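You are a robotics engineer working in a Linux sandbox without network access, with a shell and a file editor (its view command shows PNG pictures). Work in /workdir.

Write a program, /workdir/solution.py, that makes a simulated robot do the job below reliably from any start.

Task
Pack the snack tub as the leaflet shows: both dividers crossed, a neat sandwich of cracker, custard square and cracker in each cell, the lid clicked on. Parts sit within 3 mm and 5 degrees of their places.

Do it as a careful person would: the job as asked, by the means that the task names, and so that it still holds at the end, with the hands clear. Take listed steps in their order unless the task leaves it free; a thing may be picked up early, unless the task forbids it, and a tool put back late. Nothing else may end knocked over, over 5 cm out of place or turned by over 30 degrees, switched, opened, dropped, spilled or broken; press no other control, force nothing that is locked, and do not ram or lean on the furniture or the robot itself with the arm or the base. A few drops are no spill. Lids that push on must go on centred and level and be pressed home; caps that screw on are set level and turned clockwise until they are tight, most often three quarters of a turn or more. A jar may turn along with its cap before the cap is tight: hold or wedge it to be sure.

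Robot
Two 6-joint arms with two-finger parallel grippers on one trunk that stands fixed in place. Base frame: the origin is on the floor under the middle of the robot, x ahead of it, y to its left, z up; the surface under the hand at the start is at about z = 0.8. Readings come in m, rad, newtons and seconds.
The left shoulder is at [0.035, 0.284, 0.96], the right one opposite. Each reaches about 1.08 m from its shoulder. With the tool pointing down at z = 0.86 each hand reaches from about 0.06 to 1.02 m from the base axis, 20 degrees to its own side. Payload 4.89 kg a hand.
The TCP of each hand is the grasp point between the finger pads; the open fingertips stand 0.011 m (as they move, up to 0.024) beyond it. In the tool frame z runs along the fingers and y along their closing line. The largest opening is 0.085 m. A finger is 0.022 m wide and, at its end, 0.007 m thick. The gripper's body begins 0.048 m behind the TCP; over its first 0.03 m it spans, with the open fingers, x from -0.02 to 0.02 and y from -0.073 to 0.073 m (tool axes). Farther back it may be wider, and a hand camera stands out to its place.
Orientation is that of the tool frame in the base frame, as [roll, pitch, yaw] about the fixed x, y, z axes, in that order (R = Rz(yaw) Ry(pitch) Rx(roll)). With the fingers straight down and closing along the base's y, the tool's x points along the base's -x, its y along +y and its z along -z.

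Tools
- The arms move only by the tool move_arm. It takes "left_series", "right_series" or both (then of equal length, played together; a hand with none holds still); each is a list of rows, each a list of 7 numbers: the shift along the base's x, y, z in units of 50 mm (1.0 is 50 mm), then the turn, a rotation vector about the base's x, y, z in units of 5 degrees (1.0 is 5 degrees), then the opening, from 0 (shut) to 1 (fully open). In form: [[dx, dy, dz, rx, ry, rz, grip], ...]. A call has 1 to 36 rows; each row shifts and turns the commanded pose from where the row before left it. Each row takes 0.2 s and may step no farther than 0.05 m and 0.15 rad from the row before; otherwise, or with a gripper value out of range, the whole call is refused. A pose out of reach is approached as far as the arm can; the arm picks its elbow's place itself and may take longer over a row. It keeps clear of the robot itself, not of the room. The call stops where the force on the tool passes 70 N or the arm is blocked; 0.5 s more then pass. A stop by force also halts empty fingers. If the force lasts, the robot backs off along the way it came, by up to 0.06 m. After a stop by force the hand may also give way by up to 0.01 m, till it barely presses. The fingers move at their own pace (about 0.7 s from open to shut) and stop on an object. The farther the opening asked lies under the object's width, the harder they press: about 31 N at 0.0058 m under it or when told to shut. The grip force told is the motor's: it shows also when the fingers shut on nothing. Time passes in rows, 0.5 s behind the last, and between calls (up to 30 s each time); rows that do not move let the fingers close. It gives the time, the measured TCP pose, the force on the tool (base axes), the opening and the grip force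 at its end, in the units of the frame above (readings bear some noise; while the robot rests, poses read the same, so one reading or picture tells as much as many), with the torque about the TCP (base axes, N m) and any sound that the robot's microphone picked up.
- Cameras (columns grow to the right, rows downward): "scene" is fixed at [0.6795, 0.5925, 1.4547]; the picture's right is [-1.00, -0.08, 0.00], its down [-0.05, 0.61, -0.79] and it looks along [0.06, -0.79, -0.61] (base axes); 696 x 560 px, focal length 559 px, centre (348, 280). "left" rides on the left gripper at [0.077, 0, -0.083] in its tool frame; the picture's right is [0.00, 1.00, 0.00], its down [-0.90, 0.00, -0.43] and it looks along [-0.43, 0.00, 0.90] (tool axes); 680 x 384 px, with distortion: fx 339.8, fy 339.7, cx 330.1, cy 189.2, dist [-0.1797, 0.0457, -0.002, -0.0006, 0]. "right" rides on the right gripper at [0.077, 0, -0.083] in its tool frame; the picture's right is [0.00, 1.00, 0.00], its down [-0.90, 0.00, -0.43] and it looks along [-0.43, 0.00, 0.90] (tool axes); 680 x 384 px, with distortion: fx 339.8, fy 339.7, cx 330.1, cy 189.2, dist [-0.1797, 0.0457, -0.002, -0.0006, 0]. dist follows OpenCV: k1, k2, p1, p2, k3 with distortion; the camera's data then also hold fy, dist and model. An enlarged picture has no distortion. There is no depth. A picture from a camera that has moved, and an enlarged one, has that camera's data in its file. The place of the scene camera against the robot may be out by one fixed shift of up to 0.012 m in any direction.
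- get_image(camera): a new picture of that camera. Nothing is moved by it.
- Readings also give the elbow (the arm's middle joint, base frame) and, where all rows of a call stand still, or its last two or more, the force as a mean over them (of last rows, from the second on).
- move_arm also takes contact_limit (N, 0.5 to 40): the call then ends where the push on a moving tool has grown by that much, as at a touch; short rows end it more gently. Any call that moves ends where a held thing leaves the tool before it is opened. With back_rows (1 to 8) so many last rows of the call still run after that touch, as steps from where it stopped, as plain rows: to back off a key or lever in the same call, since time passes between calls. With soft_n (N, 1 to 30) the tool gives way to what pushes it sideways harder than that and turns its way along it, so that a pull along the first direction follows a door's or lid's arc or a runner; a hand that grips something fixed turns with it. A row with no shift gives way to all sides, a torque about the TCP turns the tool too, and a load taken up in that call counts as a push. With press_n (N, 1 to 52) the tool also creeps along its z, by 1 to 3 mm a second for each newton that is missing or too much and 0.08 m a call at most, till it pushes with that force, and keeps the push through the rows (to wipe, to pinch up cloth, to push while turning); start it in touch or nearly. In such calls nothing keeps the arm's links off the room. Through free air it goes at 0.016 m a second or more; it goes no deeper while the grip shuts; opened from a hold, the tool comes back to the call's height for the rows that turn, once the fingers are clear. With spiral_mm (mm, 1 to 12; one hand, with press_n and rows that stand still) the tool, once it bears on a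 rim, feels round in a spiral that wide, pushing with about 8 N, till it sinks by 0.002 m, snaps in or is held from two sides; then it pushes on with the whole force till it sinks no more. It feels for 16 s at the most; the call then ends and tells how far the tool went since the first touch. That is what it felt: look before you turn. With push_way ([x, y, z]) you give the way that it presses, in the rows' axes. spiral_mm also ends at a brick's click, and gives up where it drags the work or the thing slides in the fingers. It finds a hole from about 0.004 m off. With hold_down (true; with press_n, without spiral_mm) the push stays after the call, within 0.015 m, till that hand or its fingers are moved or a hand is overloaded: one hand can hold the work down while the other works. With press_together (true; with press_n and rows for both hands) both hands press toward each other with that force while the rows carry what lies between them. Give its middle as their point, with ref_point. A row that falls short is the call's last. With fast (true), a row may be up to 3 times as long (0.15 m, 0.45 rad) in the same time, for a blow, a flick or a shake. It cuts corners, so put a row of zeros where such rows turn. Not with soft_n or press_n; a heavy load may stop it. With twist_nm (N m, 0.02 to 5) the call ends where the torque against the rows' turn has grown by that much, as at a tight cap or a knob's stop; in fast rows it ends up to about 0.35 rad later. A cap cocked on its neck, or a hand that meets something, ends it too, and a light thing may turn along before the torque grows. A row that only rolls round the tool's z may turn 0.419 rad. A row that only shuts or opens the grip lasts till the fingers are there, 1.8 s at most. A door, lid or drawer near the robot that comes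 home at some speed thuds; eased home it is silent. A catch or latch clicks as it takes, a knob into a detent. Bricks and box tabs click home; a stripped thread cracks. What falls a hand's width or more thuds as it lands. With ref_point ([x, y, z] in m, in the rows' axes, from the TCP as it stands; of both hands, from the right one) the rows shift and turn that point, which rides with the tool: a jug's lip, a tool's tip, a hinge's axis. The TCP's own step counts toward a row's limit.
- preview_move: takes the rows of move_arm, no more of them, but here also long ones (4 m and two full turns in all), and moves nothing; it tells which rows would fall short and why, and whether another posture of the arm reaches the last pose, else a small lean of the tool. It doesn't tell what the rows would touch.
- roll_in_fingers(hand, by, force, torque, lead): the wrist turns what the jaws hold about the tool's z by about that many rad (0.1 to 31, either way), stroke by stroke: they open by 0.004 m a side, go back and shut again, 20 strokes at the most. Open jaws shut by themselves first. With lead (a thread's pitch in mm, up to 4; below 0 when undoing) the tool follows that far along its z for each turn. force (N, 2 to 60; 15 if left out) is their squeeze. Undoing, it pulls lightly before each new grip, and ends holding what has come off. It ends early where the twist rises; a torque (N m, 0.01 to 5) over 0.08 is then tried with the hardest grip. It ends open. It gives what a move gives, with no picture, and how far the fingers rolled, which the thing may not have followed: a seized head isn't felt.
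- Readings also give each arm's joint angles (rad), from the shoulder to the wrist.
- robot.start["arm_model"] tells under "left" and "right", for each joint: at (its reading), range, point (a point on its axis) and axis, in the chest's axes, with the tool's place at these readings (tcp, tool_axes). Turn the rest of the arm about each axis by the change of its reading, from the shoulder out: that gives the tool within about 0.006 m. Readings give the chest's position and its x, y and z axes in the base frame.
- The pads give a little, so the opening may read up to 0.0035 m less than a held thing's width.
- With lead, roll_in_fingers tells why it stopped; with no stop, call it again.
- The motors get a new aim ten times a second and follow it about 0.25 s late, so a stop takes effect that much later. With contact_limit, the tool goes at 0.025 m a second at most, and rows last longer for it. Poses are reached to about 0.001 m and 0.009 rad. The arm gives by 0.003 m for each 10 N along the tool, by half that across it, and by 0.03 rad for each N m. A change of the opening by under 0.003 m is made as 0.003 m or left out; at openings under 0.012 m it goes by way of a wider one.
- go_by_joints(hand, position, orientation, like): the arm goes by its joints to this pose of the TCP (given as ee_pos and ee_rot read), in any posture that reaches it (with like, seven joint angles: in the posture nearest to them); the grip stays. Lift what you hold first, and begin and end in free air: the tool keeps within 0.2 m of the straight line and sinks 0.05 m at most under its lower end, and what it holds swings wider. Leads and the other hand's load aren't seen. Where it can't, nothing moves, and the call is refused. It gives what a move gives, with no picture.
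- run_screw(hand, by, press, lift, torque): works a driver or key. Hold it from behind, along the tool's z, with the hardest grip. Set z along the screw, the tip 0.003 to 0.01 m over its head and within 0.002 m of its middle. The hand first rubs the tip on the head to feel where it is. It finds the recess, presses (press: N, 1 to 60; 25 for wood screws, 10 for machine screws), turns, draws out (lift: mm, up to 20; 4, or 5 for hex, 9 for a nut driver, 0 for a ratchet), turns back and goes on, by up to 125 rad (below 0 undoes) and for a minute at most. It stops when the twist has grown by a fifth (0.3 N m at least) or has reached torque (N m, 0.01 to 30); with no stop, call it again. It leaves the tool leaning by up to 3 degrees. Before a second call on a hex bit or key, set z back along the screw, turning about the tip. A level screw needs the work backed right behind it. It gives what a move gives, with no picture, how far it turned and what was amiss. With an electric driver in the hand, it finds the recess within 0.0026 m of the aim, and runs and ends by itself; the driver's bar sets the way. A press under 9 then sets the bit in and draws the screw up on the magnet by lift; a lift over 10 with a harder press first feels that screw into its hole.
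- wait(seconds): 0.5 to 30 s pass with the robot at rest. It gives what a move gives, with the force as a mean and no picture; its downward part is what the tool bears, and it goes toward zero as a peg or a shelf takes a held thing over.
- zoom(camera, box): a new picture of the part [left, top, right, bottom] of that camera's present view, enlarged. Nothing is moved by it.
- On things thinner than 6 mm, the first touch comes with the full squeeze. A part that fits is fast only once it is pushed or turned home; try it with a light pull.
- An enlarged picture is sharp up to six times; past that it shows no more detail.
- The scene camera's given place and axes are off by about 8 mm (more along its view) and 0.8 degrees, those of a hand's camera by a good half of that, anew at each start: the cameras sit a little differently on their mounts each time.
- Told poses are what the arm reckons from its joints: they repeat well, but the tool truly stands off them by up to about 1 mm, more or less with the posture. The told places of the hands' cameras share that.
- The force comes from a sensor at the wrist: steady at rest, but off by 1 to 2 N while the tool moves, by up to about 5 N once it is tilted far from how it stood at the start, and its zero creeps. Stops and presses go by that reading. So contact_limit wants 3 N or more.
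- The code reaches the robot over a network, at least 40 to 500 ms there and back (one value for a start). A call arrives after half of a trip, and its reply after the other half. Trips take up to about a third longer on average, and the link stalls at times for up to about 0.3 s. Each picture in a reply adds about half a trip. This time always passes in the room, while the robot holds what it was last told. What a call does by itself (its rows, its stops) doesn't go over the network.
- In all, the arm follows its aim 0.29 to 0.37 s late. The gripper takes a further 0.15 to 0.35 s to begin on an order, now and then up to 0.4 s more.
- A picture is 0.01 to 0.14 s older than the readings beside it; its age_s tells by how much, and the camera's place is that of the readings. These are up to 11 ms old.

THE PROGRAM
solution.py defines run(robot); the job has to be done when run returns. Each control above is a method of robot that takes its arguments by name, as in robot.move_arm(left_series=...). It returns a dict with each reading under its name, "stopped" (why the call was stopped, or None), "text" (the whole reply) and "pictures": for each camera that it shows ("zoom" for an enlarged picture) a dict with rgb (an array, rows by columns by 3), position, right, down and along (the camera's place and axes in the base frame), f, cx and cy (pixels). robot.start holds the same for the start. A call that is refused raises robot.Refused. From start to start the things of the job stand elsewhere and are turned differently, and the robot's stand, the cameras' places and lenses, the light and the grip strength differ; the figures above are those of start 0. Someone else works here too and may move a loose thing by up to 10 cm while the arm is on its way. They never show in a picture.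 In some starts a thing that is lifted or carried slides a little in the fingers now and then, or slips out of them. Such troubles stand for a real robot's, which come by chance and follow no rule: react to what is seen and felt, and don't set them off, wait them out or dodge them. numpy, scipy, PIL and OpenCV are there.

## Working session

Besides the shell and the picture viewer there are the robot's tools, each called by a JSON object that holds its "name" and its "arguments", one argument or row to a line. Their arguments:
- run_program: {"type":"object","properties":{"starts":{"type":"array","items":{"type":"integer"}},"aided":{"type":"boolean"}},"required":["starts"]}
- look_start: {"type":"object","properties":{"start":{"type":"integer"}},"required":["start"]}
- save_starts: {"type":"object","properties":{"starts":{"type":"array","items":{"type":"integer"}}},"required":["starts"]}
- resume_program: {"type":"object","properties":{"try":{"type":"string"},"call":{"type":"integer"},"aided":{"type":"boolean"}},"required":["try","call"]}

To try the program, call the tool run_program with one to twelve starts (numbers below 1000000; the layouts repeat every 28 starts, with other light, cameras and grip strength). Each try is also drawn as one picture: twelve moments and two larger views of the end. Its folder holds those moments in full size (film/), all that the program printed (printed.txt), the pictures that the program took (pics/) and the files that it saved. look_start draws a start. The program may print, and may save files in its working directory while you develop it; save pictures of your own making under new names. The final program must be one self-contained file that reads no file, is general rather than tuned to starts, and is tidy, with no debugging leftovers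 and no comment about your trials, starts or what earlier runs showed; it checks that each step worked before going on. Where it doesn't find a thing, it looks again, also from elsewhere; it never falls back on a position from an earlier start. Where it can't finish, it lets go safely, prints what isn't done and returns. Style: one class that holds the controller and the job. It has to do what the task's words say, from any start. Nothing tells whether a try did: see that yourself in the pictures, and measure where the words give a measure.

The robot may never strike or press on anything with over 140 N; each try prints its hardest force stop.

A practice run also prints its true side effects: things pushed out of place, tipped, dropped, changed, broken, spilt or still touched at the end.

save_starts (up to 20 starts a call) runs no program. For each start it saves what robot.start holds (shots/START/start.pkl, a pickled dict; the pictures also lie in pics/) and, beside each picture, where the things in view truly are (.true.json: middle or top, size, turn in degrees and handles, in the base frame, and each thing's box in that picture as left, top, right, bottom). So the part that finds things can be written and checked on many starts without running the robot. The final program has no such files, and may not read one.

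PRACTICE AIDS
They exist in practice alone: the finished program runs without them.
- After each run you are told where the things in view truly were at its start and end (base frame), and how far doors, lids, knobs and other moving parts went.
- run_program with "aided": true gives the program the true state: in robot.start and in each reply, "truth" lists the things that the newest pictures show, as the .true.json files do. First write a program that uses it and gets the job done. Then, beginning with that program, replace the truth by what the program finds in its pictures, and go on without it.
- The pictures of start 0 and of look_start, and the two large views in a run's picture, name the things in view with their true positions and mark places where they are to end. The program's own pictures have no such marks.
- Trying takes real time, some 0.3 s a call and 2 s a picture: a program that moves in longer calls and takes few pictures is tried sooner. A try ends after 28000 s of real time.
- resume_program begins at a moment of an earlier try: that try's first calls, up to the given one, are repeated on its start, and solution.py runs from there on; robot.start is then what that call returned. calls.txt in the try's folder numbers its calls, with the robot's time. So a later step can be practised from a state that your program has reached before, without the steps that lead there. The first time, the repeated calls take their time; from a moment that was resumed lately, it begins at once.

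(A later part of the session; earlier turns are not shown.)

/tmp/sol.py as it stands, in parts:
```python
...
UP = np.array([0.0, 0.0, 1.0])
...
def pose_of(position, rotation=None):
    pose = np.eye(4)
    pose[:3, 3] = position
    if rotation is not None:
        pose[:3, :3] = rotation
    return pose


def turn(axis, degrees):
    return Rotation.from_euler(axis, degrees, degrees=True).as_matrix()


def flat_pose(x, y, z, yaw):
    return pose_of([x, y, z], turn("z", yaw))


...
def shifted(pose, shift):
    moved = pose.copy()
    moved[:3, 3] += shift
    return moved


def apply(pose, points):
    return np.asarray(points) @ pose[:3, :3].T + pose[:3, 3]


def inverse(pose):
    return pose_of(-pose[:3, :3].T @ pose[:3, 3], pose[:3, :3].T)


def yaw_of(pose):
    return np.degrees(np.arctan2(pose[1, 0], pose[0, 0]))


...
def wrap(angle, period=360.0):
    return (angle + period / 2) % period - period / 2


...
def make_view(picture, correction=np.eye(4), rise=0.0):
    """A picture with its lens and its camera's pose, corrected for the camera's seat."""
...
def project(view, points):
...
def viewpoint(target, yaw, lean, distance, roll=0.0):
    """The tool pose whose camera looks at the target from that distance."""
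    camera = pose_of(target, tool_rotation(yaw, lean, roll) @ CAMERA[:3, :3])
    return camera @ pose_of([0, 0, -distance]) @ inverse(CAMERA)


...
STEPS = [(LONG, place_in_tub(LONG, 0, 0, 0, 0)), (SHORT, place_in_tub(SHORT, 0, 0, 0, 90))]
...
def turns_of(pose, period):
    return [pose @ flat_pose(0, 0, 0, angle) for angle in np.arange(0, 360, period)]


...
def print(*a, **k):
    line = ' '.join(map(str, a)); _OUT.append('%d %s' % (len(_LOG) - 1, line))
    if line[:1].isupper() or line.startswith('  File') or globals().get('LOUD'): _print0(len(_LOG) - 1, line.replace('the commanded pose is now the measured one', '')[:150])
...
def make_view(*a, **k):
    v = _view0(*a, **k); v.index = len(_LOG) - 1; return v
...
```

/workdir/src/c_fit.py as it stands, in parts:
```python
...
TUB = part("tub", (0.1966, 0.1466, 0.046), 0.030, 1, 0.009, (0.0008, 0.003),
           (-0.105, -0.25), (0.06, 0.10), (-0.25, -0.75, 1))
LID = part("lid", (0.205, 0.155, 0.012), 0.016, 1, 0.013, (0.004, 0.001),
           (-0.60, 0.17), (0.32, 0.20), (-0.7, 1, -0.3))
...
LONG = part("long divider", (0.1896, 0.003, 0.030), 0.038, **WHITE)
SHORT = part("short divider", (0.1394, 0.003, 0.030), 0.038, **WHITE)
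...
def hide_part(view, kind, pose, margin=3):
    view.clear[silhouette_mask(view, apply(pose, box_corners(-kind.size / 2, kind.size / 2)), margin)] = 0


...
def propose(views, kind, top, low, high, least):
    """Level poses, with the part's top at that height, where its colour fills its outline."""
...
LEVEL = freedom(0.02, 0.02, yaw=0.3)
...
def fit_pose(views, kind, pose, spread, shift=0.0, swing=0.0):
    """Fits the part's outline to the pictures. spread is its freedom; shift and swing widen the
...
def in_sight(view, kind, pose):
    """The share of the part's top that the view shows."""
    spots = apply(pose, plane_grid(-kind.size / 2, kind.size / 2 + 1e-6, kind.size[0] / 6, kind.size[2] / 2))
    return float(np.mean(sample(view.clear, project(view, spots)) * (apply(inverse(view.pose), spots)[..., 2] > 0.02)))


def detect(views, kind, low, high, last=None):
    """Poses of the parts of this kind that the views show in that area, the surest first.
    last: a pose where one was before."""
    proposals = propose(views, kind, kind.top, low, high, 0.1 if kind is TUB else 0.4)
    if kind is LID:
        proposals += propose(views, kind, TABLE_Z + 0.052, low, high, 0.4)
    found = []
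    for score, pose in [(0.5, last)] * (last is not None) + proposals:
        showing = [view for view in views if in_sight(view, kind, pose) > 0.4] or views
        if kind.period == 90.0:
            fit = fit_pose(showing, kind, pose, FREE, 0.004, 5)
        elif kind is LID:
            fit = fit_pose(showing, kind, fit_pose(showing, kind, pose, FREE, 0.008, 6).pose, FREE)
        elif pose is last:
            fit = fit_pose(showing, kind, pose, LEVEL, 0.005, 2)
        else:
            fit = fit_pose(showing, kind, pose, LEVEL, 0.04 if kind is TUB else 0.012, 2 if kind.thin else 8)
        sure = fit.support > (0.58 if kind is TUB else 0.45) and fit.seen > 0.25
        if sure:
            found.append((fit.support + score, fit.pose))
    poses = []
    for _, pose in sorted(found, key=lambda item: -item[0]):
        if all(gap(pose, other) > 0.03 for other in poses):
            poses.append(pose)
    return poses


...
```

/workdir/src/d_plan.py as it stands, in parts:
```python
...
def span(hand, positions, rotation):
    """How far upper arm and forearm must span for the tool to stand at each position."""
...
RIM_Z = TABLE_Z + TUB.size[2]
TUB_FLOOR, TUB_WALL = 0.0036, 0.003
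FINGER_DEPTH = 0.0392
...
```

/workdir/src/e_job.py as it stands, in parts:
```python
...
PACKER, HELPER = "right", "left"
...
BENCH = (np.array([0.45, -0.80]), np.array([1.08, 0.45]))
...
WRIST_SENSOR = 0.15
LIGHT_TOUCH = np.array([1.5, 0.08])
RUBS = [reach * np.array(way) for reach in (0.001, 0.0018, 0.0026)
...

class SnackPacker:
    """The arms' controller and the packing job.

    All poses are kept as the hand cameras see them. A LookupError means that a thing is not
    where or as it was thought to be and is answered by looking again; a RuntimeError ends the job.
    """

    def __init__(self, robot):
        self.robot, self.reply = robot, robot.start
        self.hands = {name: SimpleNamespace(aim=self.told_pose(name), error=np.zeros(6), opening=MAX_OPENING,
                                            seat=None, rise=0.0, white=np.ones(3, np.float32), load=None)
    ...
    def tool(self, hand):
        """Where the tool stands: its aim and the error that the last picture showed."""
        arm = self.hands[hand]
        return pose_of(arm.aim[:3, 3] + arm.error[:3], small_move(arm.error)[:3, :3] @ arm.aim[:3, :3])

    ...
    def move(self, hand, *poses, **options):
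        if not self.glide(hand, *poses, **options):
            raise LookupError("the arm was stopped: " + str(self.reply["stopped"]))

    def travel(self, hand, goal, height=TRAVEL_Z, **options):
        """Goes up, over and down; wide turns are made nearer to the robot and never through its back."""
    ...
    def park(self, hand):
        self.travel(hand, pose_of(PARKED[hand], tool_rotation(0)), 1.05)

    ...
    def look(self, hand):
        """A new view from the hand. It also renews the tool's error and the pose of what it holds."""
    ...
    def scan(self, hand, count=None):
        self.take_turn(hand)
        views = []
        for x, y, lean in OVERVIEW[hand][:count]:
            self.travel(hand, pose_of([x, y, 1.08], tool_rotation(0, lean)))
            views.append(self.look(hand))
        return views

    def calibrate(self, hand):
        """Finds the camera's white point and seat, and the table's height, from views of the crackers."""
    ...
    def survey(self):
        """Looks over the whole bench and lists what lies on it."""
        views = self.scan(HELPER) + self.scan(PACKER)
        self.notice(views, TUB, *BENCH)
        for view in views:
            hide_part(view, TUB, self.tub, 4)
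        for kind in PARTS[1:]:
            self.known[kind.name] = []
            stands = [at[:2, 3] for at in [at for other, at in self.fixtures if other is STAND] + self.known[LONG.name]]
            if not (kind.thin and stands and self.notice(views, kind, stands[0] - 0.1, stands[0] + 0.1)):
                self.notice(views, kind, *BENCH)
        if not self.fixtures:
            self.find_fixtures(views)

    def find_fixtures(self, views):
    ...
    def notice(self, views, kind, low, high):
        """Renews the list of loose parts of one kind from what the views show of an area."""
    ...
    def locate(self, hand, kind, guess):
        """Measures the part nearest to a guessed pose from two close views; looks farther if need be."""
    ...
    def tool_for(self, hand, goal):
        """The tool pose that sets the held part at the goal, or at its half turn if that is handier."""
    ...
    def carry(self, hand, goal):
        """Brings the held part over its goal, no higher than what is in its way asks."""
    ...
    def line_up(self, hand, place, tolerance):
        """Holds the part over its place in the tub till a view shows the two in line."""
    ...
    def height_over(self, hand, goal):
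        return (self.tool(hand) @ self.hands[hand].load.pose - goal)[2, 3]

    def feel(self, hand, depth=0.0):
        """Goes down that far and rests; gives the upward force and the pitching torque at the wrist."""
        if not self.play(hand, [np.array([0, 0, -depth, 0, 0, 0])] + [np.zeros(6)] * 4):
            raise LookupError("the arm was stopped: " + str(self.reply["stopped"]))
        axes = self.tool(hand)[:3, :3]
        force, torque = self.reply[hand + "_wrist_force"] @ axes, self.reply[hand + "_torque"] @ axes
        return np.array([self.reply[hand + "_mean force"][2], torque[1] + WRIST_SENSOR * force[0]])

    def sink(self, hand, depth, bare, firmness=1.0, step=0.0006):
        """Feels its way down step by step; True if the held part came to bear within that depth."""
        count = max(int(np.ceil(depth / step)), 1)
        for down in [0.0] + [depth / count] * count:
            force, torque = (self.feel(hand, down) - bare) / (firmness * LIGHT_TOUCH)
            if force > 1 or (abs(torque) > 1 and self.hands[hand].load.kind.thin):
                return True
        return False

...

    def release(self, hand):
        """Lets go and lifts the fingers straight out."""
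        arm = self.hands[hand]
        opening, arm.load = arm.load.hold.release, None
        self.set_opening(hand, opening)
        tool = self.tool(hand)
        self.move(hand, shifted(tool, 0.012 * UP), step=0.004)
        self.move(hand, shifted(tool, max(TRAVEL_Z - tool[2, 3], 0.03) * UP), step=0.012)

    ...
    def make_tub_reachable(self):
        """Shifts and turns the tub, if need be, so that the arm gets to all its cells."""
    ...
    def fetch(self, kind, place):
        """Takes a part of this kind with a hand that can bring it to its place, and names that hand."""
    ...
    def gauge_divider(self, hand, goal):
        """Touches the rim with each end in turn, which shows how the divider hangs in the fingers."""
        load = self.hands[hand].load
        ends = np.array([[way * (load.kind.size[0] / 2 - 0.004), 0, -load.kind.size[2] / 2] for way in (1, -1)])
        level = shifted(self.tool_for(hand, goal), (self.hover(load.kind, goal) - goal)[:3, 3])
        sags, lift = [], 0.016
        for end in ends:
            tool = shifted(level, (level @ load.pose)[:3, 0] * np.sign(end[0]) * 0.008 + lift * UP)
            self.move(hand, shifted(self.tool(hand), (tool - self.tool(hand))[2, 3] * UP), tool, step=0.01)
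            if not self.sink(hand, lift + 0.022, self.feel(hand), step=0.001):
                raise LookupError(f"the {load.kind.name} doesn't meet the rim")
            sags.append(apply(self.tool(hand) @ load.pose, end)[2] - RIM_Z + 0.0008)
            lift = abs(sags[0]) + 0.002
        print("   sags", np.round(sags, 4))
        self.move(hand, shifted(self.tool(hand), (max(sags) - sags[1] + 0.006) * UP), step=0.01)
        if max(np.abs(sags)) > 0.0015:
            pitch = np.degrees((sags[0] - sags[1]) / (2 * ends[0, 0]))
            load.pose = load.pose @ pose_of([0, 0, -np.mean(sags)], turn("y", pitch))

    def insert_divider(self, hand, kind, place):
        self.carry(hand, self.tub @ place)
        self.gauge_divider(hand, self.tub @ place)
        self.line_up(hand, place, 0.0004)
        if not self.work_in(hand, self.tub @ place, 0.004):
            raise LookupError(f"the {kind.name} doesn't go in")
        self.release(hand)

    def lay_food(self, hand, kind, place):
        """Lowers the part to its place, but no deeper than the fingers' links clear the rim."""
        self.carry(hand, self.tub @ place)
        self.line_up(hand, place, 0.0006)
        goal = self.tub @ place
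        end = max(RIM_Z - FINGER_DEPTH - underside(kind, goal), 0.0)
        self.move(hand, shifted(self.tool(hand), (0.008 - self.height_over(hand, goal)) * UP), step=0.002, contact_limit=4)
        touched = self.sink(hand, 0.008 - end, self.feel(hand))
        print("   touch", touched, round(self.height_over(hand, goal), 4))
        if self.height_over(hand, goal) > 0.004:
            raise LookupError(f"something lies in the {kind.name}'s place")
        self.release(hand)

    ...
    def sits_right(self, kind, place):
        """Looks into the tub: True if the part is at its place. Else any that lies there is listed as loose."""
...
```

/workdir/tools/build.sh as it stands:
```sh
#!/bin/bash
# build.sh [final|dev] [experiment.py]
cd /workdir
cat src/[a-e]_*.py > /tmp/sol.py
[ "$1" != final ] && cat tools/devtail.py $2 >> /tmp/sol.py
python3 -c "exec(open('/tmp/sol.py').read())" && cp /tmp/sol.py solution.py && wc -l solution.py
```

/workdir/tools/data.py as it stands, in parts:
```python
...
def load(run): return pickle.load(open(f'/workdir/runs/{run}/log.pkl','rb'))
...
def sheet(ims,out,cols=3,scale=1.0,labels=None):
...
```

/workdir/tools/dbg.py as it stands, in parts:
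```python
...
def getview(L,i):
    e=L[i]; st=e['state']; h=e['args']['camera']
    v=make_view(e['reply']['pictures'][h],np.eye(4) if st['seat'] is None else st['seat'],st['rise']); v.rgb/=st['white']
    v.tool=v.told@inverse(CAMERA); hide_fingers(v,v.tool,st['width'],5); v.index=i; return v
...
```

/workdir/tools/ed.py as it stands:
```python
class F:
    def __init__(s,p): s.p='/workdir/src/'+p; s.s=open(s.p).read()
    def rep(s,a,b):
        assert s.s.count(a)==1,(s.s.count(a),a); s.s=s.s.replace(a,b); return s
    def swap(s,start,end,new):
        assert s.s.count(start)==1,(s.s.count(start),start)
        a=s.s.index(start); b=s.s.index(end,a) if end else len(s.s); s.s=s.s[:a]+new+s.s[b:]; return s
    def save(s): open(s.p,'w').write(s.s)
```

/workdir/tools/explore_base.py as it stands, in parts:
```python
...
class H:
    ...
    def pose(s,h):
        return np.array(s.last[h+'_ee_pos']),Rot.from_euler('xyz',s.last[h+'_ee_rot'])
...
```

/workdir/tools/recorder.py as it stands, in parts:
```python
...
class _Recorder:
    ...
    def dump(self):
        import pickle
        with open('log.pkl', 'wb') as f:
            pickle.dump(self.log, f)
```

```bash
cd /workdir/tools; cat > x_rib.py <<'EOF'
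def experiment(robot):
    P=SnackPacker(robot); hand=PACKER
    P.calibrate(hand); P.park(HELPER)
    views=P.scan(hand); P.notice(views,TUB,*BENCH); P.locate(hand,TUB,P.tub)
    out=[]
    for spot,yaw,lean,d in [((0,-0.068,0.002),None,-20,0.13),((0,-0.068,0.002),None,15,0.15),((0,0.068,0.002),None,20,0.16),((0.093,0,0.002),None,-10,0.14)]:
        tub=min(turns_of(P.tub,180),key=lambda t:abs(wrap(yaw_of(t)+90)))
        target=apply(tub,spot)
        P.travel(hand,viewpoint(target,yaw_of(tub)+90,lean,d)); v=P.look(hand)
        u,w=project(v,target)
        pic=robot.zoom(camera=hand,box=[int(u-56),int(w-32),int(u+56),int(w+32)])['pictures']['zoom']
        out.append((pic,P.hands[hand].seat,P.hands[hand].rise,tub))
    _pk.dump(out,open('ribs.pkl','wb'))
EOF
./build.sh dev /workdir/tools/x_rib.py
```

```text
1417 solution.py
```

{"name": "run_program", "arguments": {
  "starts": [0]
}}

```text
start 0: the program ran to its end; ended at 72 s after 44 calls; force stops 0; side effects: none; picture: runs/021_start0/film.png
truly, at the start (base frame, m): snack tub middle [0.894, -0.205, 0.823], turned 91.0 degrees; long divider middle [0.891, -0.437, 0.823], turned -104.0 degrees; short divider middle [0.836, -0.424, 0.823], turned -104.0 degrees; plain cracker middle [0.662, 0.111, 0.817], turned -90.0 degrees; plain cracker middle [0.732, 0.109, 0.817], turned -90.0 degrees; custard square middle [0.649, -0.247, 0.813], turned -93.0 degrees; plain cracker middle [0.66, 0.021, 0.817], turned -92.0 degrees; plain cracker middle [0.73, 0.019, 0.817], turned -93.0 degrees; custard square middle [0.74, -0.354, 0.813], turned -19.0 degrees; plain cracker middle [0.658, -0.069, 0.817], turned -92.0 degrees; plain cracker middle [0.728, -0.071, 0.817], turned -93.0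 degrees; custard square middle [0.718, -0.471, 0.805], turned 70.0 degrees; plain cracker middle [0.657, -0.159, 0.817], turned -89.0 degrees; plain cracker middle [0.727, -0.161, 0.817], turned -90.0 degrees; custard square middle [0.759, -0.254, 0.813], turned 168.0 degrees; snack tub lid middle [0.898, 0.083, 0.814], turned -87.0 degrees
truly, at the end (base frame, m): snack tub middle [0.894, -0.205, 0.823], turned 91.0 degrees; long divider middle [0.891, -0.437, 0.823], turned -104.0 degrees; short divider middle [0.836, -0.424, 0.823], turned -104.0 degrees; plain cracker middle [0.662, 0.111, 0.817], turned -90.0 degrees; plain cracker middle [0.732, 0.109, 0.817], turned -90.0 degrees; custard square middle [0.649, -0.247, 0.813], turned -93.0 degrees; plain cracker middle [0.66, 0.021, 0.817], turned -92.0 degrees; plain cracker middle [0.73, 0.019, 0.817], turned -93.0 degrees; custard square middle [0.74, -0.354, 0.813], turned -19.0 degrees; plain cracker middle [0.658, -0.069, 0.817], turned -92.0 degrees; plain cracker middle [0.728, -0.071, 0.817], turned -93.0 degrees; custard square middle [0.718, -0.471, 0.805], turned 70.0 degrees; plain cracker middle [0.657, -0.159, 0.817], turned -89.0 degrees; plain cracker middle [0.727, -0.161, 0.817], turned -90.0 degrees; custard square middle [0.759, -0.254, 0.813], turned 168.0 degrees; snack tub lid middle [0.898, 0.083, 0.814], turned -87.0 degrees
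```

```bash
cd /workdir/tools; cat > t_z.py <<'EOF'
from dbg import *
out=pickle.load(open('/workdir/runs/021_start0/ribs.pkl','rb'))
ims=[]
for pic,seat,rise,tub in out:
    v=make_view(pic,seat,rise); im=v.rgb; lo,hi=np.percentile(im,[0.5,99.5]); ims.append((im-lo)/(hi-lo)*255); print(im.shape,pic['f'],np.linalg.norm(v.pose[:3,3]-tub[:3,3]))
sheet(ims,'a.png',2,1)
EOF
python3 t_z.py
```

```text
(385, 680, 3) 2024.1 0.16378145374303366
(385, 680, 3) 2027.2 0.2094022838871021
(385, 680, 3) 2027.2 0.12887954827835255
(385, 680, 3) 2024.1 0.17563889282991668
```

View /workdir/view/a.png

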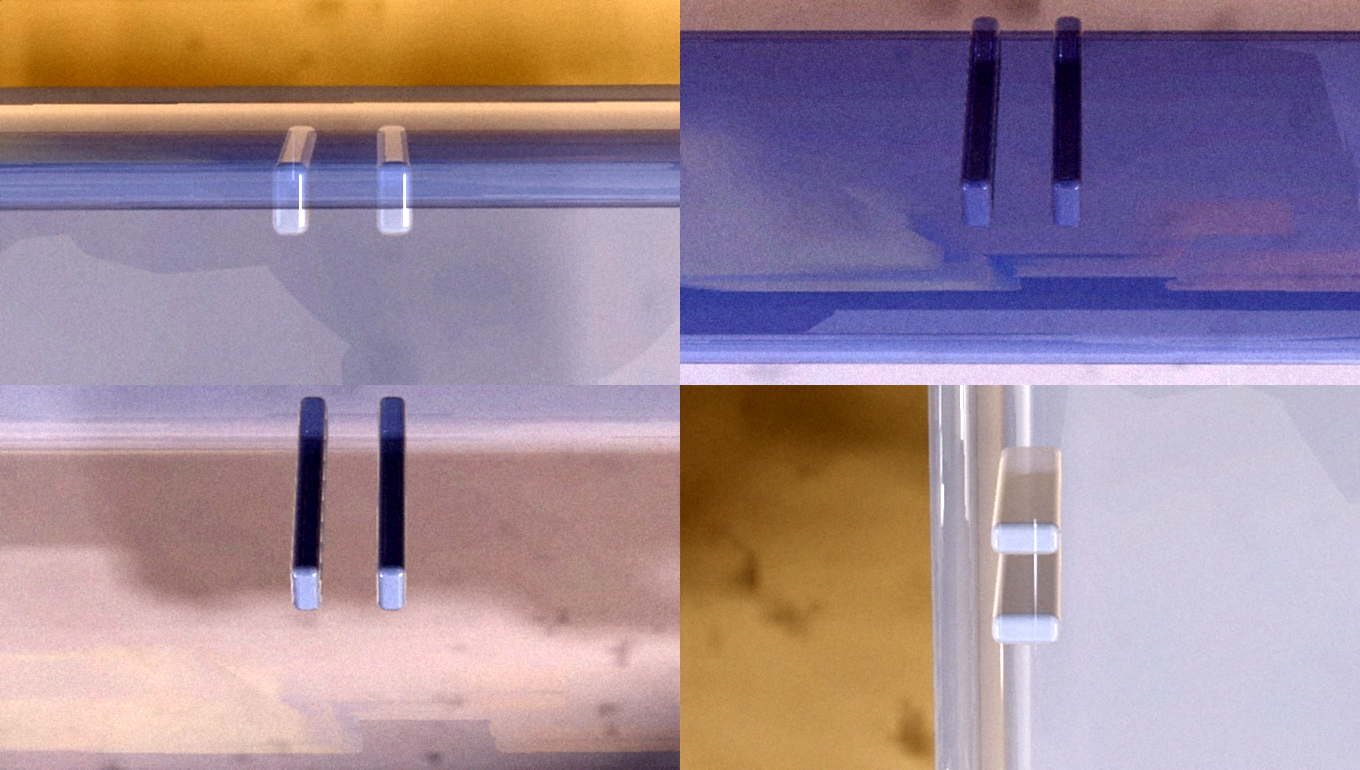

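```bash
cd /workdir/tools; cat > /tmp/e3.py <<'EOF'
from ed import F
f=F('e_job.py')
f.swap('    def sink(self, hand,','    def release(self, hand):','''    def sink(self, hand, depth, felt, limits, step=0.0006):
        """Feels its way down step by step; True if the held part came to bear within that depth.
        felt gathers the readings: their median stands for the part hanging free."""
        count = max(int(np.ceil(depth / step)), 1)
        for down in [0.0] + [depth / count] * count:
            felt.append(self.feel(hand, down))
            force, torque = (felt[-1] - np.median(felt[:-1] or felt, 0)) / limits
            if max(force, abs(torque)) > 1:
                return True
        return False

    def work_in(self, hand, goal, low_enough):
        """Lowers the held part toward its goal. Where it catches, it is lifted a little and tried
        farther and farther to either side. True if it got low enough."""
        load, felt, nudges, caught = self.hands[hand].load, [], [], np.inf
        while True:
            self.sink(hand, self.height_over(hand, goal) - low_enough + (0.002 if low_enough > 0.01 else 0.009),
                      felt, (TOUCH_FORCE, TOUCH_TORQUE if load.kind.thin else np.inf))
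            height = self.height_over(hand, goal)
            print("  caught at", round(height, 4), len(nudges))
            if height < low_enough:
                return True
            if caught - height > 0.002:
                along, across = (self.tool(hand) @ load.pose)[:3, :2].T * [1, 1, 0]
                ways = (along, across) if load.kind is LID else (along if height > RIB_HEIGHT + 0.005 else across,)
                offsets = [side * reach * way for reach in NUDGES for way in ways for side in (1, -1)]
                nudges, caught = list(np.diff([np.zeros(3)] + offsets, axis=0)), height
            if not nudges:
                return False
            lifted = shifted(self.tool(hand), (caught + 0.0025 - height) * UP)
            self.move(hand, lifted, lifted, shifted(lifted, nudges.pop(0)), step=0.001)

''')
f.swap('LIGHT_TOUCH =','\n\nclass SnackPacker','''TOUCH_FORCE, TOUCH_TORQUE = 2.0, 0.07
NUDGES = (0.0009, 0.0017, 0.0025, 0.0033)
''')
f.rep('''if not self.sink(hand, lift + 0.022, self.feel(hand), step=0.001):''','''if not self.sink(hand, lift + 0.022, [], (2 * TOUCH_FORCE, TOUCH_TORQUE), step=0.001):''')
f.rep('''self.sink(hand, 0.008 - end, self.feel(hand))''','''self.sink(hand, 0.008 - end, [], (TOUCH_FORCE, np.inf))''')
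f.rep('''        if max(np.abs(sags)) > 0.0015:''','''        if max(np.abs(sags)) > 0.002:''')
f.swap('    def insert_divider(','    def lay_food(','''    def insert_divider(self, hand, kind, place):
        """Slants the divider, so that its ends find their grooves one by one, then sets it down level."""
        load = self.hands[hand].load
        self.carry(hand, self.tub @ place)
        self.gauge_divider(hand, self.tub @ place)
        slants = [place @ pose_of(np.zeros(3), turn("y", way * np.degrees(0.005 / kind.size[0]))) for way in (1, -1)]
        tools = [self.tool_for(hand, self.tub @ slant) for slant in slants]
        self.line_up(hand, slants[np.argmin([span(hand, tool[:3, 3], tool[:3, :3]) for tool in tools])], 0.0004)
        if not self.work_in(hand, self.tub @ place, RIB_HEIGHT - 0.0045):
            raise LookupError(f"the {kind.name} doesn't find its grooves")
        pose = self.tool(hand) @ load.pose
        self.move(hand, flat_pose(*pose[:3, 3], yaw_of(pose)) @ inverse(load.pose), step=0.002)
        if not self.work_in(hand, self.tub @ place, 0.006):
            raise LookupError(f"the {kind.name} doesn't go down")
        self.release(hand)

''')
f.save()
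F('d_plan.py').rep('TUB_FLOOR, TUB_WALL = 0.0036, 0.003','TUB_FLOOR, TUB_WALL, RIB_HEIGHT = 0.0036, 0.003, 0.022').save()
EOF
PYTHONPATH=. python3 /tmp/e3.py
cat > t_z.py <<'EOF'
from dbg import *
L=load('020_start3'); st=[e for e in L if e['call']=='get_image'][-1]['state']
for k in ('tub','long divider','short divider'): print(k,[(p[:3,3],round(yaw_of(p),1)) for p in st['known'][k]])
EOF
python3 t_z.py; python3 dbg.py 020_start3 fits 40 84 | grep -v "^ .*detect crack" | cut -c1-160 | tail -22
```

```text
tub [(array([ 0.9062, -0.1362,  0.823 ]), np.float64(92.3))]
long divider []
short divider [(array([1.0241, 0.0252, 0.823 ]), np.float64(93.2))]
      pick tub sup 1.00 str 0.80 seen 0.43 g-0.2 [ 0.9354 -0.1163  0.823 ] 92.33 err [0.4 0.7 0. ] y-1 t0/0
      pick tub sup 0.95 str 0.72 seen 0.77 g0.1 [ 0.9358 -0.1165  0.823 ] 92.43 err [0.8 0.5 0. ] y-1 t0/0
59 IMG pick/_look
      pick tub sup 1.00 str 0.83 seen 0.33 g-0.1 [ 0.9358 -0.1165  0.823 ] 92.31 err [0.8 0.5 0. ] y-1 t0/0
      pick tub sup 0.96 str 0.73 seen 0.66 g0.1 [ 0.9358 -0.1165  0.823 ] 92.43 err [0.8 0.5 0. ] y-1 t0/0
64 IMG pick/_look
      measure_load tub sup 1.00 str 0.81 seen 0.11 g-0.2 [ 0.9351 -0.1169  0.8285] 92.48 err [0.1 0.1 0.5] y0 t0/0
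66 IMG set_down/_look
      measure_load tub sup 1.00 str 0.87 seen 0.11 g-0.2 [ 0.9066 -0.1364  0.8311] 92.46 err [0.6 0.6 0.1] y0 t0/1
72 IMG look_round/_look
74 IMG look_round/_look
      detect tub sup 0.99 str 0.77 seen 0.94 g0.0 [ 0.9062 -0.1362  0.823 ] 92.29 err [0.2 0.8 0. ] y-1 t0/0
      detect tub sup 0.99 str 0.77 seen 0.94 g0.0 [ 0.9062 -0.1362  0.823 ] 92.29 err [0.2 0.8 0. ] y-1 t0/0
      detect tub sup 0.23 str 0.15 seen 0.53 g-0.0 [ 0.7364 -0.0327  0.823 ] 4.64 err [-169.6  104.3    0. ] y-88 t0/0
77 IMG look_round/_look
79 IMG look_round/_look
      detect long divider sup 0.25 str 0.16 seen 1.00 g0.0 [1.029 0.072 0.823] 93.23 err [ 76. 431.   0.] y12 t0/0
      detect long divider sup 0.39 str 0.30 seen 0.75 g0.2 [ 1.1128 -0.0438  0.823 ] 144.94 err [159.8 315.2  -0. ] y64 t0/0
81 IMG look_round/_look
83 IMG look_round/_look
      detect long divider sup 0.54 str 0.42 seen 1.00 g1.0 [1.037  0.0558 0.823 ] 92.87 err [ 84.  414.8   0. ] y12 t0/0
      detect long divider sup 0.42 str 0.30 seen 0.78 g0.3 [ 1.1031 -0.0368  0.823 ] 145.02 err [150.1 322.2   0. ] y64 t0/0
```

```bash
cd /workdir/tools; python3 dbg.py 020_start3 fits 30 56 | grep "IMG\|divider" | cut -c1-150; python3 - <<'EOF'
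from dbg import *
L=load('020_start3'); ids=[i for i,e in enumerate(L) if e['call']=='get_image' and 'survey' in e['stack']]
print(ids); sheet([getview(L,i).rgb for i in ids],'a.png',3,0.75,ids)
EOF
```

```text
30 IMG calibrate/_look
32 IMG calibrate/_look
34 IMG calibrate/_look
36 IMG calibrate/_look
38 IMG calibrate/_look
40 IMG scan/_look
42 IMG scan/_look
45 IMG scan/_look
47 IMG scan/_look
49 IMG scan/_look
51 IMG scan/_look
53 IMG look_round/_look
55 IMG look_round/_look
[40, 42, 45, 47, 49, 51]
```

View /workdir/view/a.png

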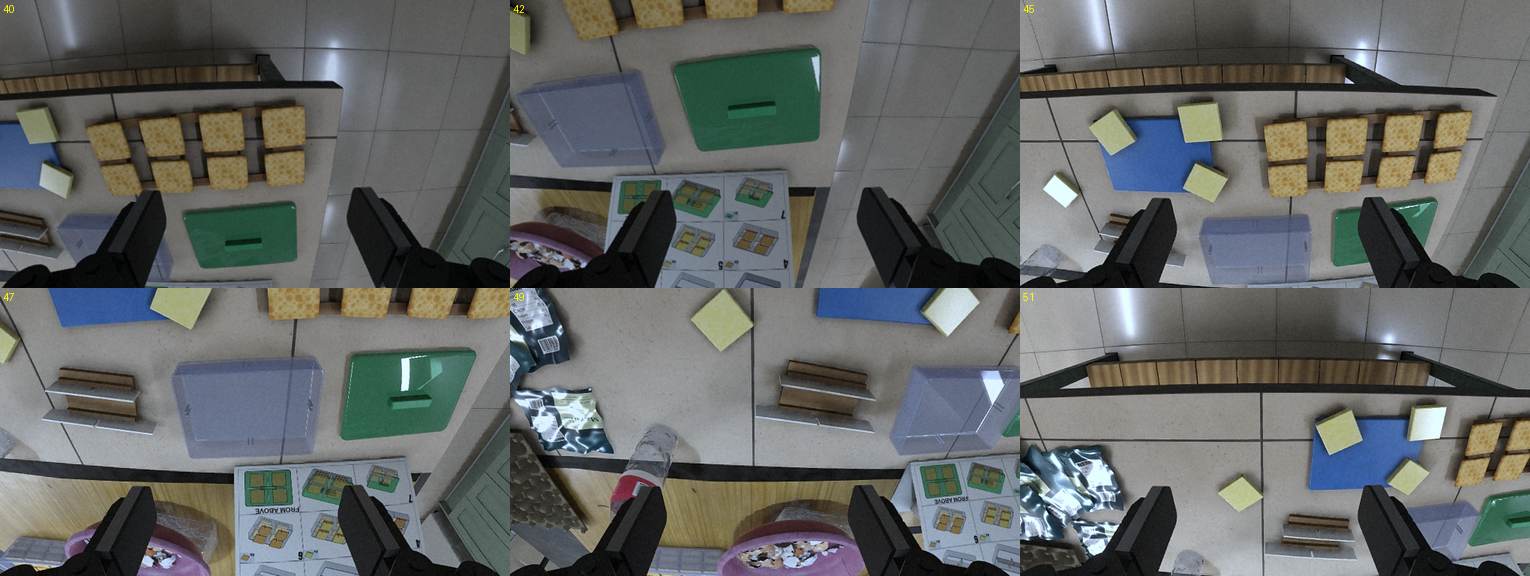

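```bash
cd /workdir/tools; cat > t_z.py <<'EOF'
from dbg import *
runs=sys.argv[1:]
for run in runs:
    L=load(run); ids=[i for i,e in enumerate(L) if e['call']=='get_image' and 'survey' in e['stack']][:6]
    V=[getview(L,i) for i in ids]
    T={t['name']:t for e in L[:ids[-1]+1] for t in e['reply'].get('truth') or []}
    t=T['snack tub']; tub=flat_pose(*t['centre'],t['yaw'])
    for v in V: hide_part(v,TUB,tub,4)
    for kind in (LONG,SHORT):
        t=T[kind.name]; s=run[4:]+' '+kind.name[:4]
        for score,pose in propose(V,kind,kind.top,np.array([0.45,-0.8]),np.array([1.08,0.45]),0.3):
            showing=[v for v in V if in_sight(v,kind,pose)>0.4] or V
            f=fit_pose(showing,kind,pose,LEVEL,0.012,2)
            ok=np.linalg.norm(f.pose[:2,3]-t['centre'][:2])
            s+=' | %s %.2f sup%.2f'%('OK' if ok<0.008 else '(%.2f,%.2f)'%tuple(f.pose[:2,3]),score,f.support)
        print(s)
EOF
python3 t_z.py 020_start3 020_start22 020_start10 020_start0 019_start5 019_start8 019_start13 019_start14 019_start25 018_start19 018_start2
```

```text
start3 long | OK 1.32 sup0.43 | (1.02,0.05) 0.66 sup0.55 | (1.05,-0.11) 0.44 sup0.49 | (0.90,-0.32) 0.33 sup0.40
start3 shor | OK 0.78 sup0.43 | (0.96,-0.33) 0.72 sup0.40 | (1.02,0.02) 0.69 sup0.57 | (1.05,-0.09) 0.53 sup0.45
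start22 long | OK 1.35 sup0.84 | (1.09,-0.12) 0.54 sup0.37 | (0.92,-0.51) 0.52 sup0.81
start22 shor | OK 1.34 sup1.00 | (0.97,-0.48) 0.73 sup0.84 | (1.09,-0.09) 0.61 sup0.44 | (0.52,-0.63) 0.44 sup0.30
start10 long | OK 1.13 sup0.77 | (1.06,-0.01) 0.63 sup0.30 | (0.85,-0.44) 0.51 sup0.51 | (1.03,0.15) 0.38 sup0.24
start10 shor | OK 1.28 sup0.62 | (0.91,-0.44) 0.70 sup0.82 | (1.06,0.04) 0.62 sup0.14 | (0.60,0.28) 0.48 sup0.40
start0 long | OK 1.28 sup0.78 | (0.84,-0.40) 0.52 sup0.76 | (1.08,-0.14) 0.35 sup0.20
start0 shor | OK 1.39 sup0.88 | (0.89,-0.46) 0.68 sup0.76 | (0.91,-0.36) 0.42 sup0.66 | (1.08,-0.12) 0.42 sup0.27
start5 long | OK 1.39 sup0.66 | (0.90,-0.49) 0.54 sup0.65 | (1.08,-0.18) 0.39 sup0.31 | (1.05,-0.11) 0.37 sup0.32
start5 shor | OK 1.41 sup0.82 | (0.97,-0.49) 0.79 sup0.65 | (1.06,0.09) 0.50 sup0.36 | (1.05,-0.11) 0.47 sup0.36
start8 long | OK 1.13 sup0.56 | (1.08,0.27) 0.64 sup0.30 | (1.01,0.05) 0.62 sup0.42 | (0.83,-0.32) 0.50 sup0.51
start8 shor | OK 1.25 sup0.64 | (0.89,-0.31) 0.68 sup0.57 | (1.02,0.01) 0.65 sup0.43 | (1.08,0.27) 0.61 sup0.27
start13 long | OK 1.17 sup0.69 | (1.04,-0.13) 0.42 sup0.38 | (0.89,-0.46) 0.39 sup0.61 | (0.53,-0.63) 0.31 sup0.19
start13 shor | OK 0.96 sup0.79 | (0.95,-0.48) 0.77 sup0.68 | (0.52,-0.63) 0.40 sup0.38 | (1.05,-0.18) 0.39 sup0.39
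start14 long | OK 1.39 sup0.87 | (0.91,0.02) 0.66 sup0.55 | (0.99,-0.04) 0.54 sup0.36 | (0.81,-0.43) 0.52 sup0.77
start14 shor | OK 1.30 sup1.00 | (0.88,-0.46) 0.72 sup0.86 | (0.99,-0.02) 0.63 sup0.41 | (0.91,0.08) 0.63 sup0.53
start25 long | OK 1.41 sup0.61 | (0.92,-0.34) 0.54 sup0.59
start25 shor | OK 1.38 sup0.72 | (0.99,-0.35) 0.79 sup0.63 | (0.93,-0.25) 0.36 sup0.46 | (0.54,-0.62) 0.31 sup0.40
start19 long | OK 1.35 sup0.83 | (0.83,-0.43) 0.53 sup0.74 | (1.02,0.02) 0.50 sup0.31 | (1.06,-0.13) 0.34 sup0.31
start19 shor | OK 1.43 sup0.99 | (0.89,-0.47) 0.71 sup0.83 | (1.06,-0.09) 0.59 sup0.29 | (1.02,0.07) 0.50 sup0.38
start2 long | OK 1.23 sup0.61 | (1.08,0.09) 0.58 sup0.34 | (0.90,-0.30) 0.44 sup0.60 | (1.04,0.24) 0.31 sup0.39
start2 shor | OK 1.02 sup0.75 | (0.96,-0.28) 0.66 sup0.58 | (1.08,0.06) 0.61 sup0.50 | (1.05,0.15) 0.51 sup0.53
```

```bash
cd /workdir/tools; cat > /tmp/e4.py <<'EOF'
from ed import F
F('c_fit.py').rep("0.1 if kind is TUB else 0.4)","0.1 if kind is TUB else 0.6 if kind.thin else 0.4)").rep("(0.58 if kind is TUB else 0.45)","(0.58 if kind is TUB else 0.3 if kind.thin and score > 0.72 else 0.6 if kind.thin else 0.45)").save()
f=F('e_job.py')
f.rep('''                self.notice(views, kind, *BENCH)
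''','''                self.notice(views, kind, *BENCH)
            for view in views if kind is LONG and self.known[LONG.name] else ():
                hide_part(view, LONG, self.known[LONG.name][0])
''')
f.save()
EOF
PYTHONPATH=. python3 /tmp/e4.py
cat > x_div.py <<'EOF'
def experiment(robot):
    """insert each divider several times with deliberate errors"""
    P=SnackPacker(robot); rng=np.random.default_rng(int(abs(robot.start['right_ee_pos'][0])*1e4))
    for hand in (PACKER, HELPER): P.calibrate(hand)
    P.survey(); P.make_tub_reachable()
    line_up,release,gauge=P.line_up,P.release,P.gauge_divider
    def off_line(hand,place,tol):
        line_up(hand,place,tol); load=P.hands[hand].load
        P.e=e=rng.uniform(-1,1,3)*[1.2,1.2,1.4]*1e-3
        d=flat_pose(e[0],e[1],0,np.degrees(2*e[2]/load.kind.size[0]))
        P.move(hand,P.tool(hand)@load.pose@d@inverse(load.pose),step=0.003)
    P.line_up=off_line; P.release=lambda hand:None
    for kind,place in STEPS[:2]:
        hand=P.fetch(kind,place)
        for k in range(4):
            n=len(_LOG); P.gauge_divider=gauge if k==0 else lambda *a:P.move(hand,shifted(P.tool(hand),-0.012*UP))
            try: P.insert_divider(hand,kind,place); ok=True
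            except LookupError as t: ok=str(t)
            T=[t for t in P.reply['truth'] if t['name']==kind.name]; U=[t for t in P.reply['truth'] if t['name']=='snack tub']
            print('Try',kind.name[:5],(P.e*1e3).round(1),ok,len(_LOG)-n,T and T[0]['tilt'],U and U[0]['centre'][:2])
            if k<3:
                P.move(hand,shifted(P.tool(hand),(0.055-P.height_over(hand,P.tub@place))*UP),step=0.002)
        release(hand); print('Sits',P.sits_right(kind,place)); P.packed.append((kind,place))
EOF
./build.sh dev /workdir/tools/x_div.py
```

```text
1438 solution.py
```

{"name": "run_program", "arguments": {
  "starts": [22,3,10],
  "aided": true
}}

```text
start 22: the program ran to its end; ended at 109 s after 57 calls; force stops 0; side effects: none; picture: runs/022_start22/film.png
truly, at the start (base frame, m): snack tub middle [0.947, -0.182, 0.823], turned -124.0 degrees; long divider middle [0.959, -0.46, 0.823], turned -60.0 degrees; short divider middle [0.91, -0.488, 0.823], turned -60.0 degrees; plain cracker middle [0.691, 0.105, 0.817], turned -90.0 degrees; plain cracker middle [0.761, 0.103, 0.817], turned -90.0 degrees; custard square middle [0.773, -0.288, 0.813], turned -87.0 degrees; plain cracker middle [0.688, 0.016, 0.817], turned -93.0 degrees; plain cracker middle [0.758, 0.013, 0.817], turned -94.0 degrees; custard square middle [0.794, -0.542, 0.805], turned -162.0 degrees; plain cracker middle [0.686, -0.074, 0.817], turned -92.0 degrees; plain cracker middle [0.756, -0.077, 0.817], turned -94.0 degrees; custard square middle [0.678, -0.3, 0.813], turned 29.0 degrees; plain cracker middle [0.683, -0.164, 0.817], turned -89.0 degrees; plain cracker middle [0.753, -0.167, 0.817], turned -91.0 degrees; custard square middle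 [0.71, -0.383, 0.813], turned -89.0 degrees; snack tub lid middle [0.916, 0.08, 0.814], turned -109.0 degrees
truly, at the end (base frame, m): snack tub middle [0.944, -0.251, 0.823], turned -122.0 degrees; short divider middle [0.91, -0.488, 0.823], turned -60.0 degrees; plain cracker middle [0.691, 0.105, 0.817], turned -90.0 degrees; plain cracker middle [0.761, 0.103, 0.817], turned -90.0 degrees; custard square middle [0.773, -0.288, 0.813], turned -87.0 degrees; plain cracker middle [0.688, 0.016, 0.817], turned -93.0 degrees; plain cracker middle [0.758, 0.013, 0.817], turned -94.0 degrees; custard square middle [0.794, -0.542, 0.805], turned -162.0 degrees; plain cracker middle [0.686, -0.074, 0.817], turned -92.0 degrees; plain cracker middle [0.756, -0.077, 0.817], turned -94.0 degrees; custard square middle [0.678, -0.3, 0.813], turned 29.0 degrees; plain cracker middle [0.683, -0.164, 0.817], turned -89.0 degrees; plain cracker middle [0.753, -0.167, 0.817], turned -91.0 degrees; custard square middle [0.71, -0.383, 0.813], turned -89.0 degrees; snack tub lid middle [0.916, 0.08, 0.814], turned -109.0 degrees; slatted trivet middle [0.722, -0.031, 0.807], turned -92.0 degrees
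  File "solution.py", line 1176, in make_tub_reachable
  File "solution.py", line 1014, in pick
LookupError: the tub has moved

start 3: the program ran to its end; ended at 1169 s after 642 calls; force stops 0; side effects: none; picture: runs/022_start3/film.png
truly, at the start (base frame, m): snack tub middle [0.935, -0.117, 0.823], turned -87.0 degrees; long divider middle [0.953, -0.359, 0.823], turned -99.0 degrees; short divider middle [0.898, -0.35, 0.823], turned -99.0 degrees; plain cracker middle [0.685, 0.2, 0.817], turned -84.0 degrees; plain cracker middle [0.754, 0.205, 0.817], turned -84.0 degrees; custard square middle [0.778, -0.199, 0.813], turned 149.0 degrees; plain cracker middle [0.691, 0.11, 0.817], turned -87.0 degrees; plain cracker middle [0.761, 0.115, 0.817], turned -88.0 degrees; custard square middle [0.689, -0.338, 0.813], turned 27.0 degrees; plain cracker middle [0.697, 0.021, 0.817], turned -86.0 degrees; plain cracker middle [0.767, 0.025, 0.817], turned -88.0 degrees; custard square middle [0.674, -0.194, 0.813], turned -176.0 degrees; plain cracker middle [0.704, -0.069, 0.817], turned -83.0 degrees; plain cracker middle [0.773, -0.064, 0.817], turned -85.0 degrees; custard square middle [0.812, -0.494, 0.805], turned -142.0 degrees; snack tub lid middle [0.919, 0.136, 0.814], turned -84.0 degrees
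truly, at the end (base frame, m): snack tub middle [0.91, -0.142, 0.823], turned -88.0 degrees; long divider middle [0.909, -0.142, 0.819], turned -89.0 degrees; short divider middle [0.898, -0.35, 0.823], turned -99.0 degrees; plain cracker middle [0.685, 0.2, 0.817], turned -84.0 degrees; plain cracker middle [0.754, 0.205, 0.817], turned -84.0 degrees; custard square middle [0.778, -0.199, 0.813], turned 149.0 degrees; plain cracker middle [0.691, 0.11, 0.817], turned -87.0 degrees; plain cracker middle [0.761, 0.115, 0.817], turned -88.0 degrees; custard square middle [0.689, -0.338, 0.813], turned 27.0 degrees; plain cracker middle [0.697, 0.021, 0.817], turned -86.0 degrees; plain cracker middle [0.767, 0.025, 0.817], turned -88.0 degrees; custard square middle [0.674, -0.194, 0.813], turned -176.0 degrees; plain cracker middle [0.704, -0.069, 0.817], turned -83.0 degrees; plain cracker middle [0.773, -0.064, 0.817], turned -85.0 degrees; custard square middle [0.812, -0.494, 0.805], turned -142.0 degrees; snack tub lid middle [0.919, 0.136, 0.814], turned -84.0 degrees
236 Try long  [ 0.7  0.4 -0.6] True 149 0 [0.907, -0.136]
408 Try long  [-0.3 -1.   0.9] the long divider doesn't go down 171 2 [0.909, -0.14]
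503 Try long  [-0.1  1.1  0.5] the long divider doesn't find its grooves 94 3 [0.91, -0.142]
635 Try long  [ 0.1 -0.2  0. ] True 131 2 [0.91, -0.142]
642 Sits True
  File "solution.py", line 1429, in experiment
  File "solution.py", line 1205, in fetch
LookupError: no short divider is in sight

start 10: the program ran to its end; ended at 2336 s after 1287 calls; force stops 0; side effects: none; picture: runs/022_start10/film.png
truly, at the start (base frame, m): snack tub middle [0.892, -0.162, 0.823], turned -99.0 degrees; long divider middle [0.9, -0.416, 0.823], turned -70.0 degrees; short divider middle [0.848, -0.435, 0.823], turned -70.0 degrees; plain cracker middle [0.653, 0.175, 0.817], turned -88.0 degrees; plain cracker middle [0.723, 0.175, 0.817], turned -88.0 degrees; custard square middle [0.728, -0.18, 0.813], turned 123.0 degrees; plain cracker middle [0.653, 0.085, 0.817], turned -91.0 degrees; plain cracker middle [0.723, 0.085, 0.817], turned -92.0 degrees; custard square middle [0.623, -0.412, 0.81], turned -48.0 degrees; plain cracker middle [0.653, -0.005, 0.817], turned -90.0 degrees; plain cracker middle [0.723, -0.005, 0.817], turned -92.0 degrees; custard square middle [0.615, -0.241, 0.813], turned -104.0 degrees; plain cracker middle [0.653, -0.095, 0.817], turned -88.0 degrees; plain cracker middle [0.723, -0.095, 0.817], turned -89.0 degrees; custard square middle [0.734, -0.285, 0.813], turned -31.0 degrees; snack tub lid middle [0.921, 0.133, 0.814], turned -62.0 degrees
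truly, at the end (base frame, m): snack tub middle [0.865, -0.167, 0.823], turned -93.0 degrees; long divider middle [0.866, -0.167, 0.819], turned -93.0 degrees; short divider middle [0.866, -0.167, 0.819], turned -3.0 degrees; plain cracker middle [0.723, 0.175, 0.817], turned -88.0 degrees; custard square middle [0.728, -0.18, 0.813], turned 123.0 degrees; plain cracker middle [0.653, 0.085, 0.817], turned -91.0 degrees; plain cracker middle [0.723, 0.085, 0.817], turned -92.0 degrees; custard square middle [0.623, -0.412, 0.81], turned -48.0 degrees; plain cracker middle [0.653, -0.005, 0.817], turned -90.0 degrees; plain cracker middle [0.723, -0.005, 0.817], turned -92.0 degrees; custard square middle [0.615, -0.241, 0.813], turned -104.0 degrees; plain cracker middle [0.653, -0.095, 0.817], turned -88.0 degrees; plain cracker middle [0.723, -0.095, 0.817], turned -89.0 degrees; custard square middle [0.734, -0.285, 0.813], turned -31.0 degrees; snack tub lid middle [0.921, 0.133, 0.814], turned -62.0 degrees; custard board middle [0.688, -0.28, 0.804], turned -90.0 degrees
265 Try long  [-0.7  0.9 -0.7] True 178 0 [0.867, -0.168]
367 Try long  [ 0.2 -0.2 -0.2] True 101 0 [0.867, -0.168]
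479 Try long  [1.1 0.9 1. ] True 111 0 [0.869, -0.168]
575 Try long  [ 1.   0.  -0.4] True 95 0 [0.868, -0.167]
582 Sits True
765 Try short [-0.1 -0.   0.6] True 170 0 [0.867, -0.167]
944 Try short [1.  0.  1.3] True 178 0 [0.867, -0.167]
1157 Try short [-0.7  0.1 -0.1] True 212 1 [0.866, -0.167]
1280 Try short [ 0.8 -0.3 -0.5] True 122 1 [0.865, -0.167]
1287 Sits True
```

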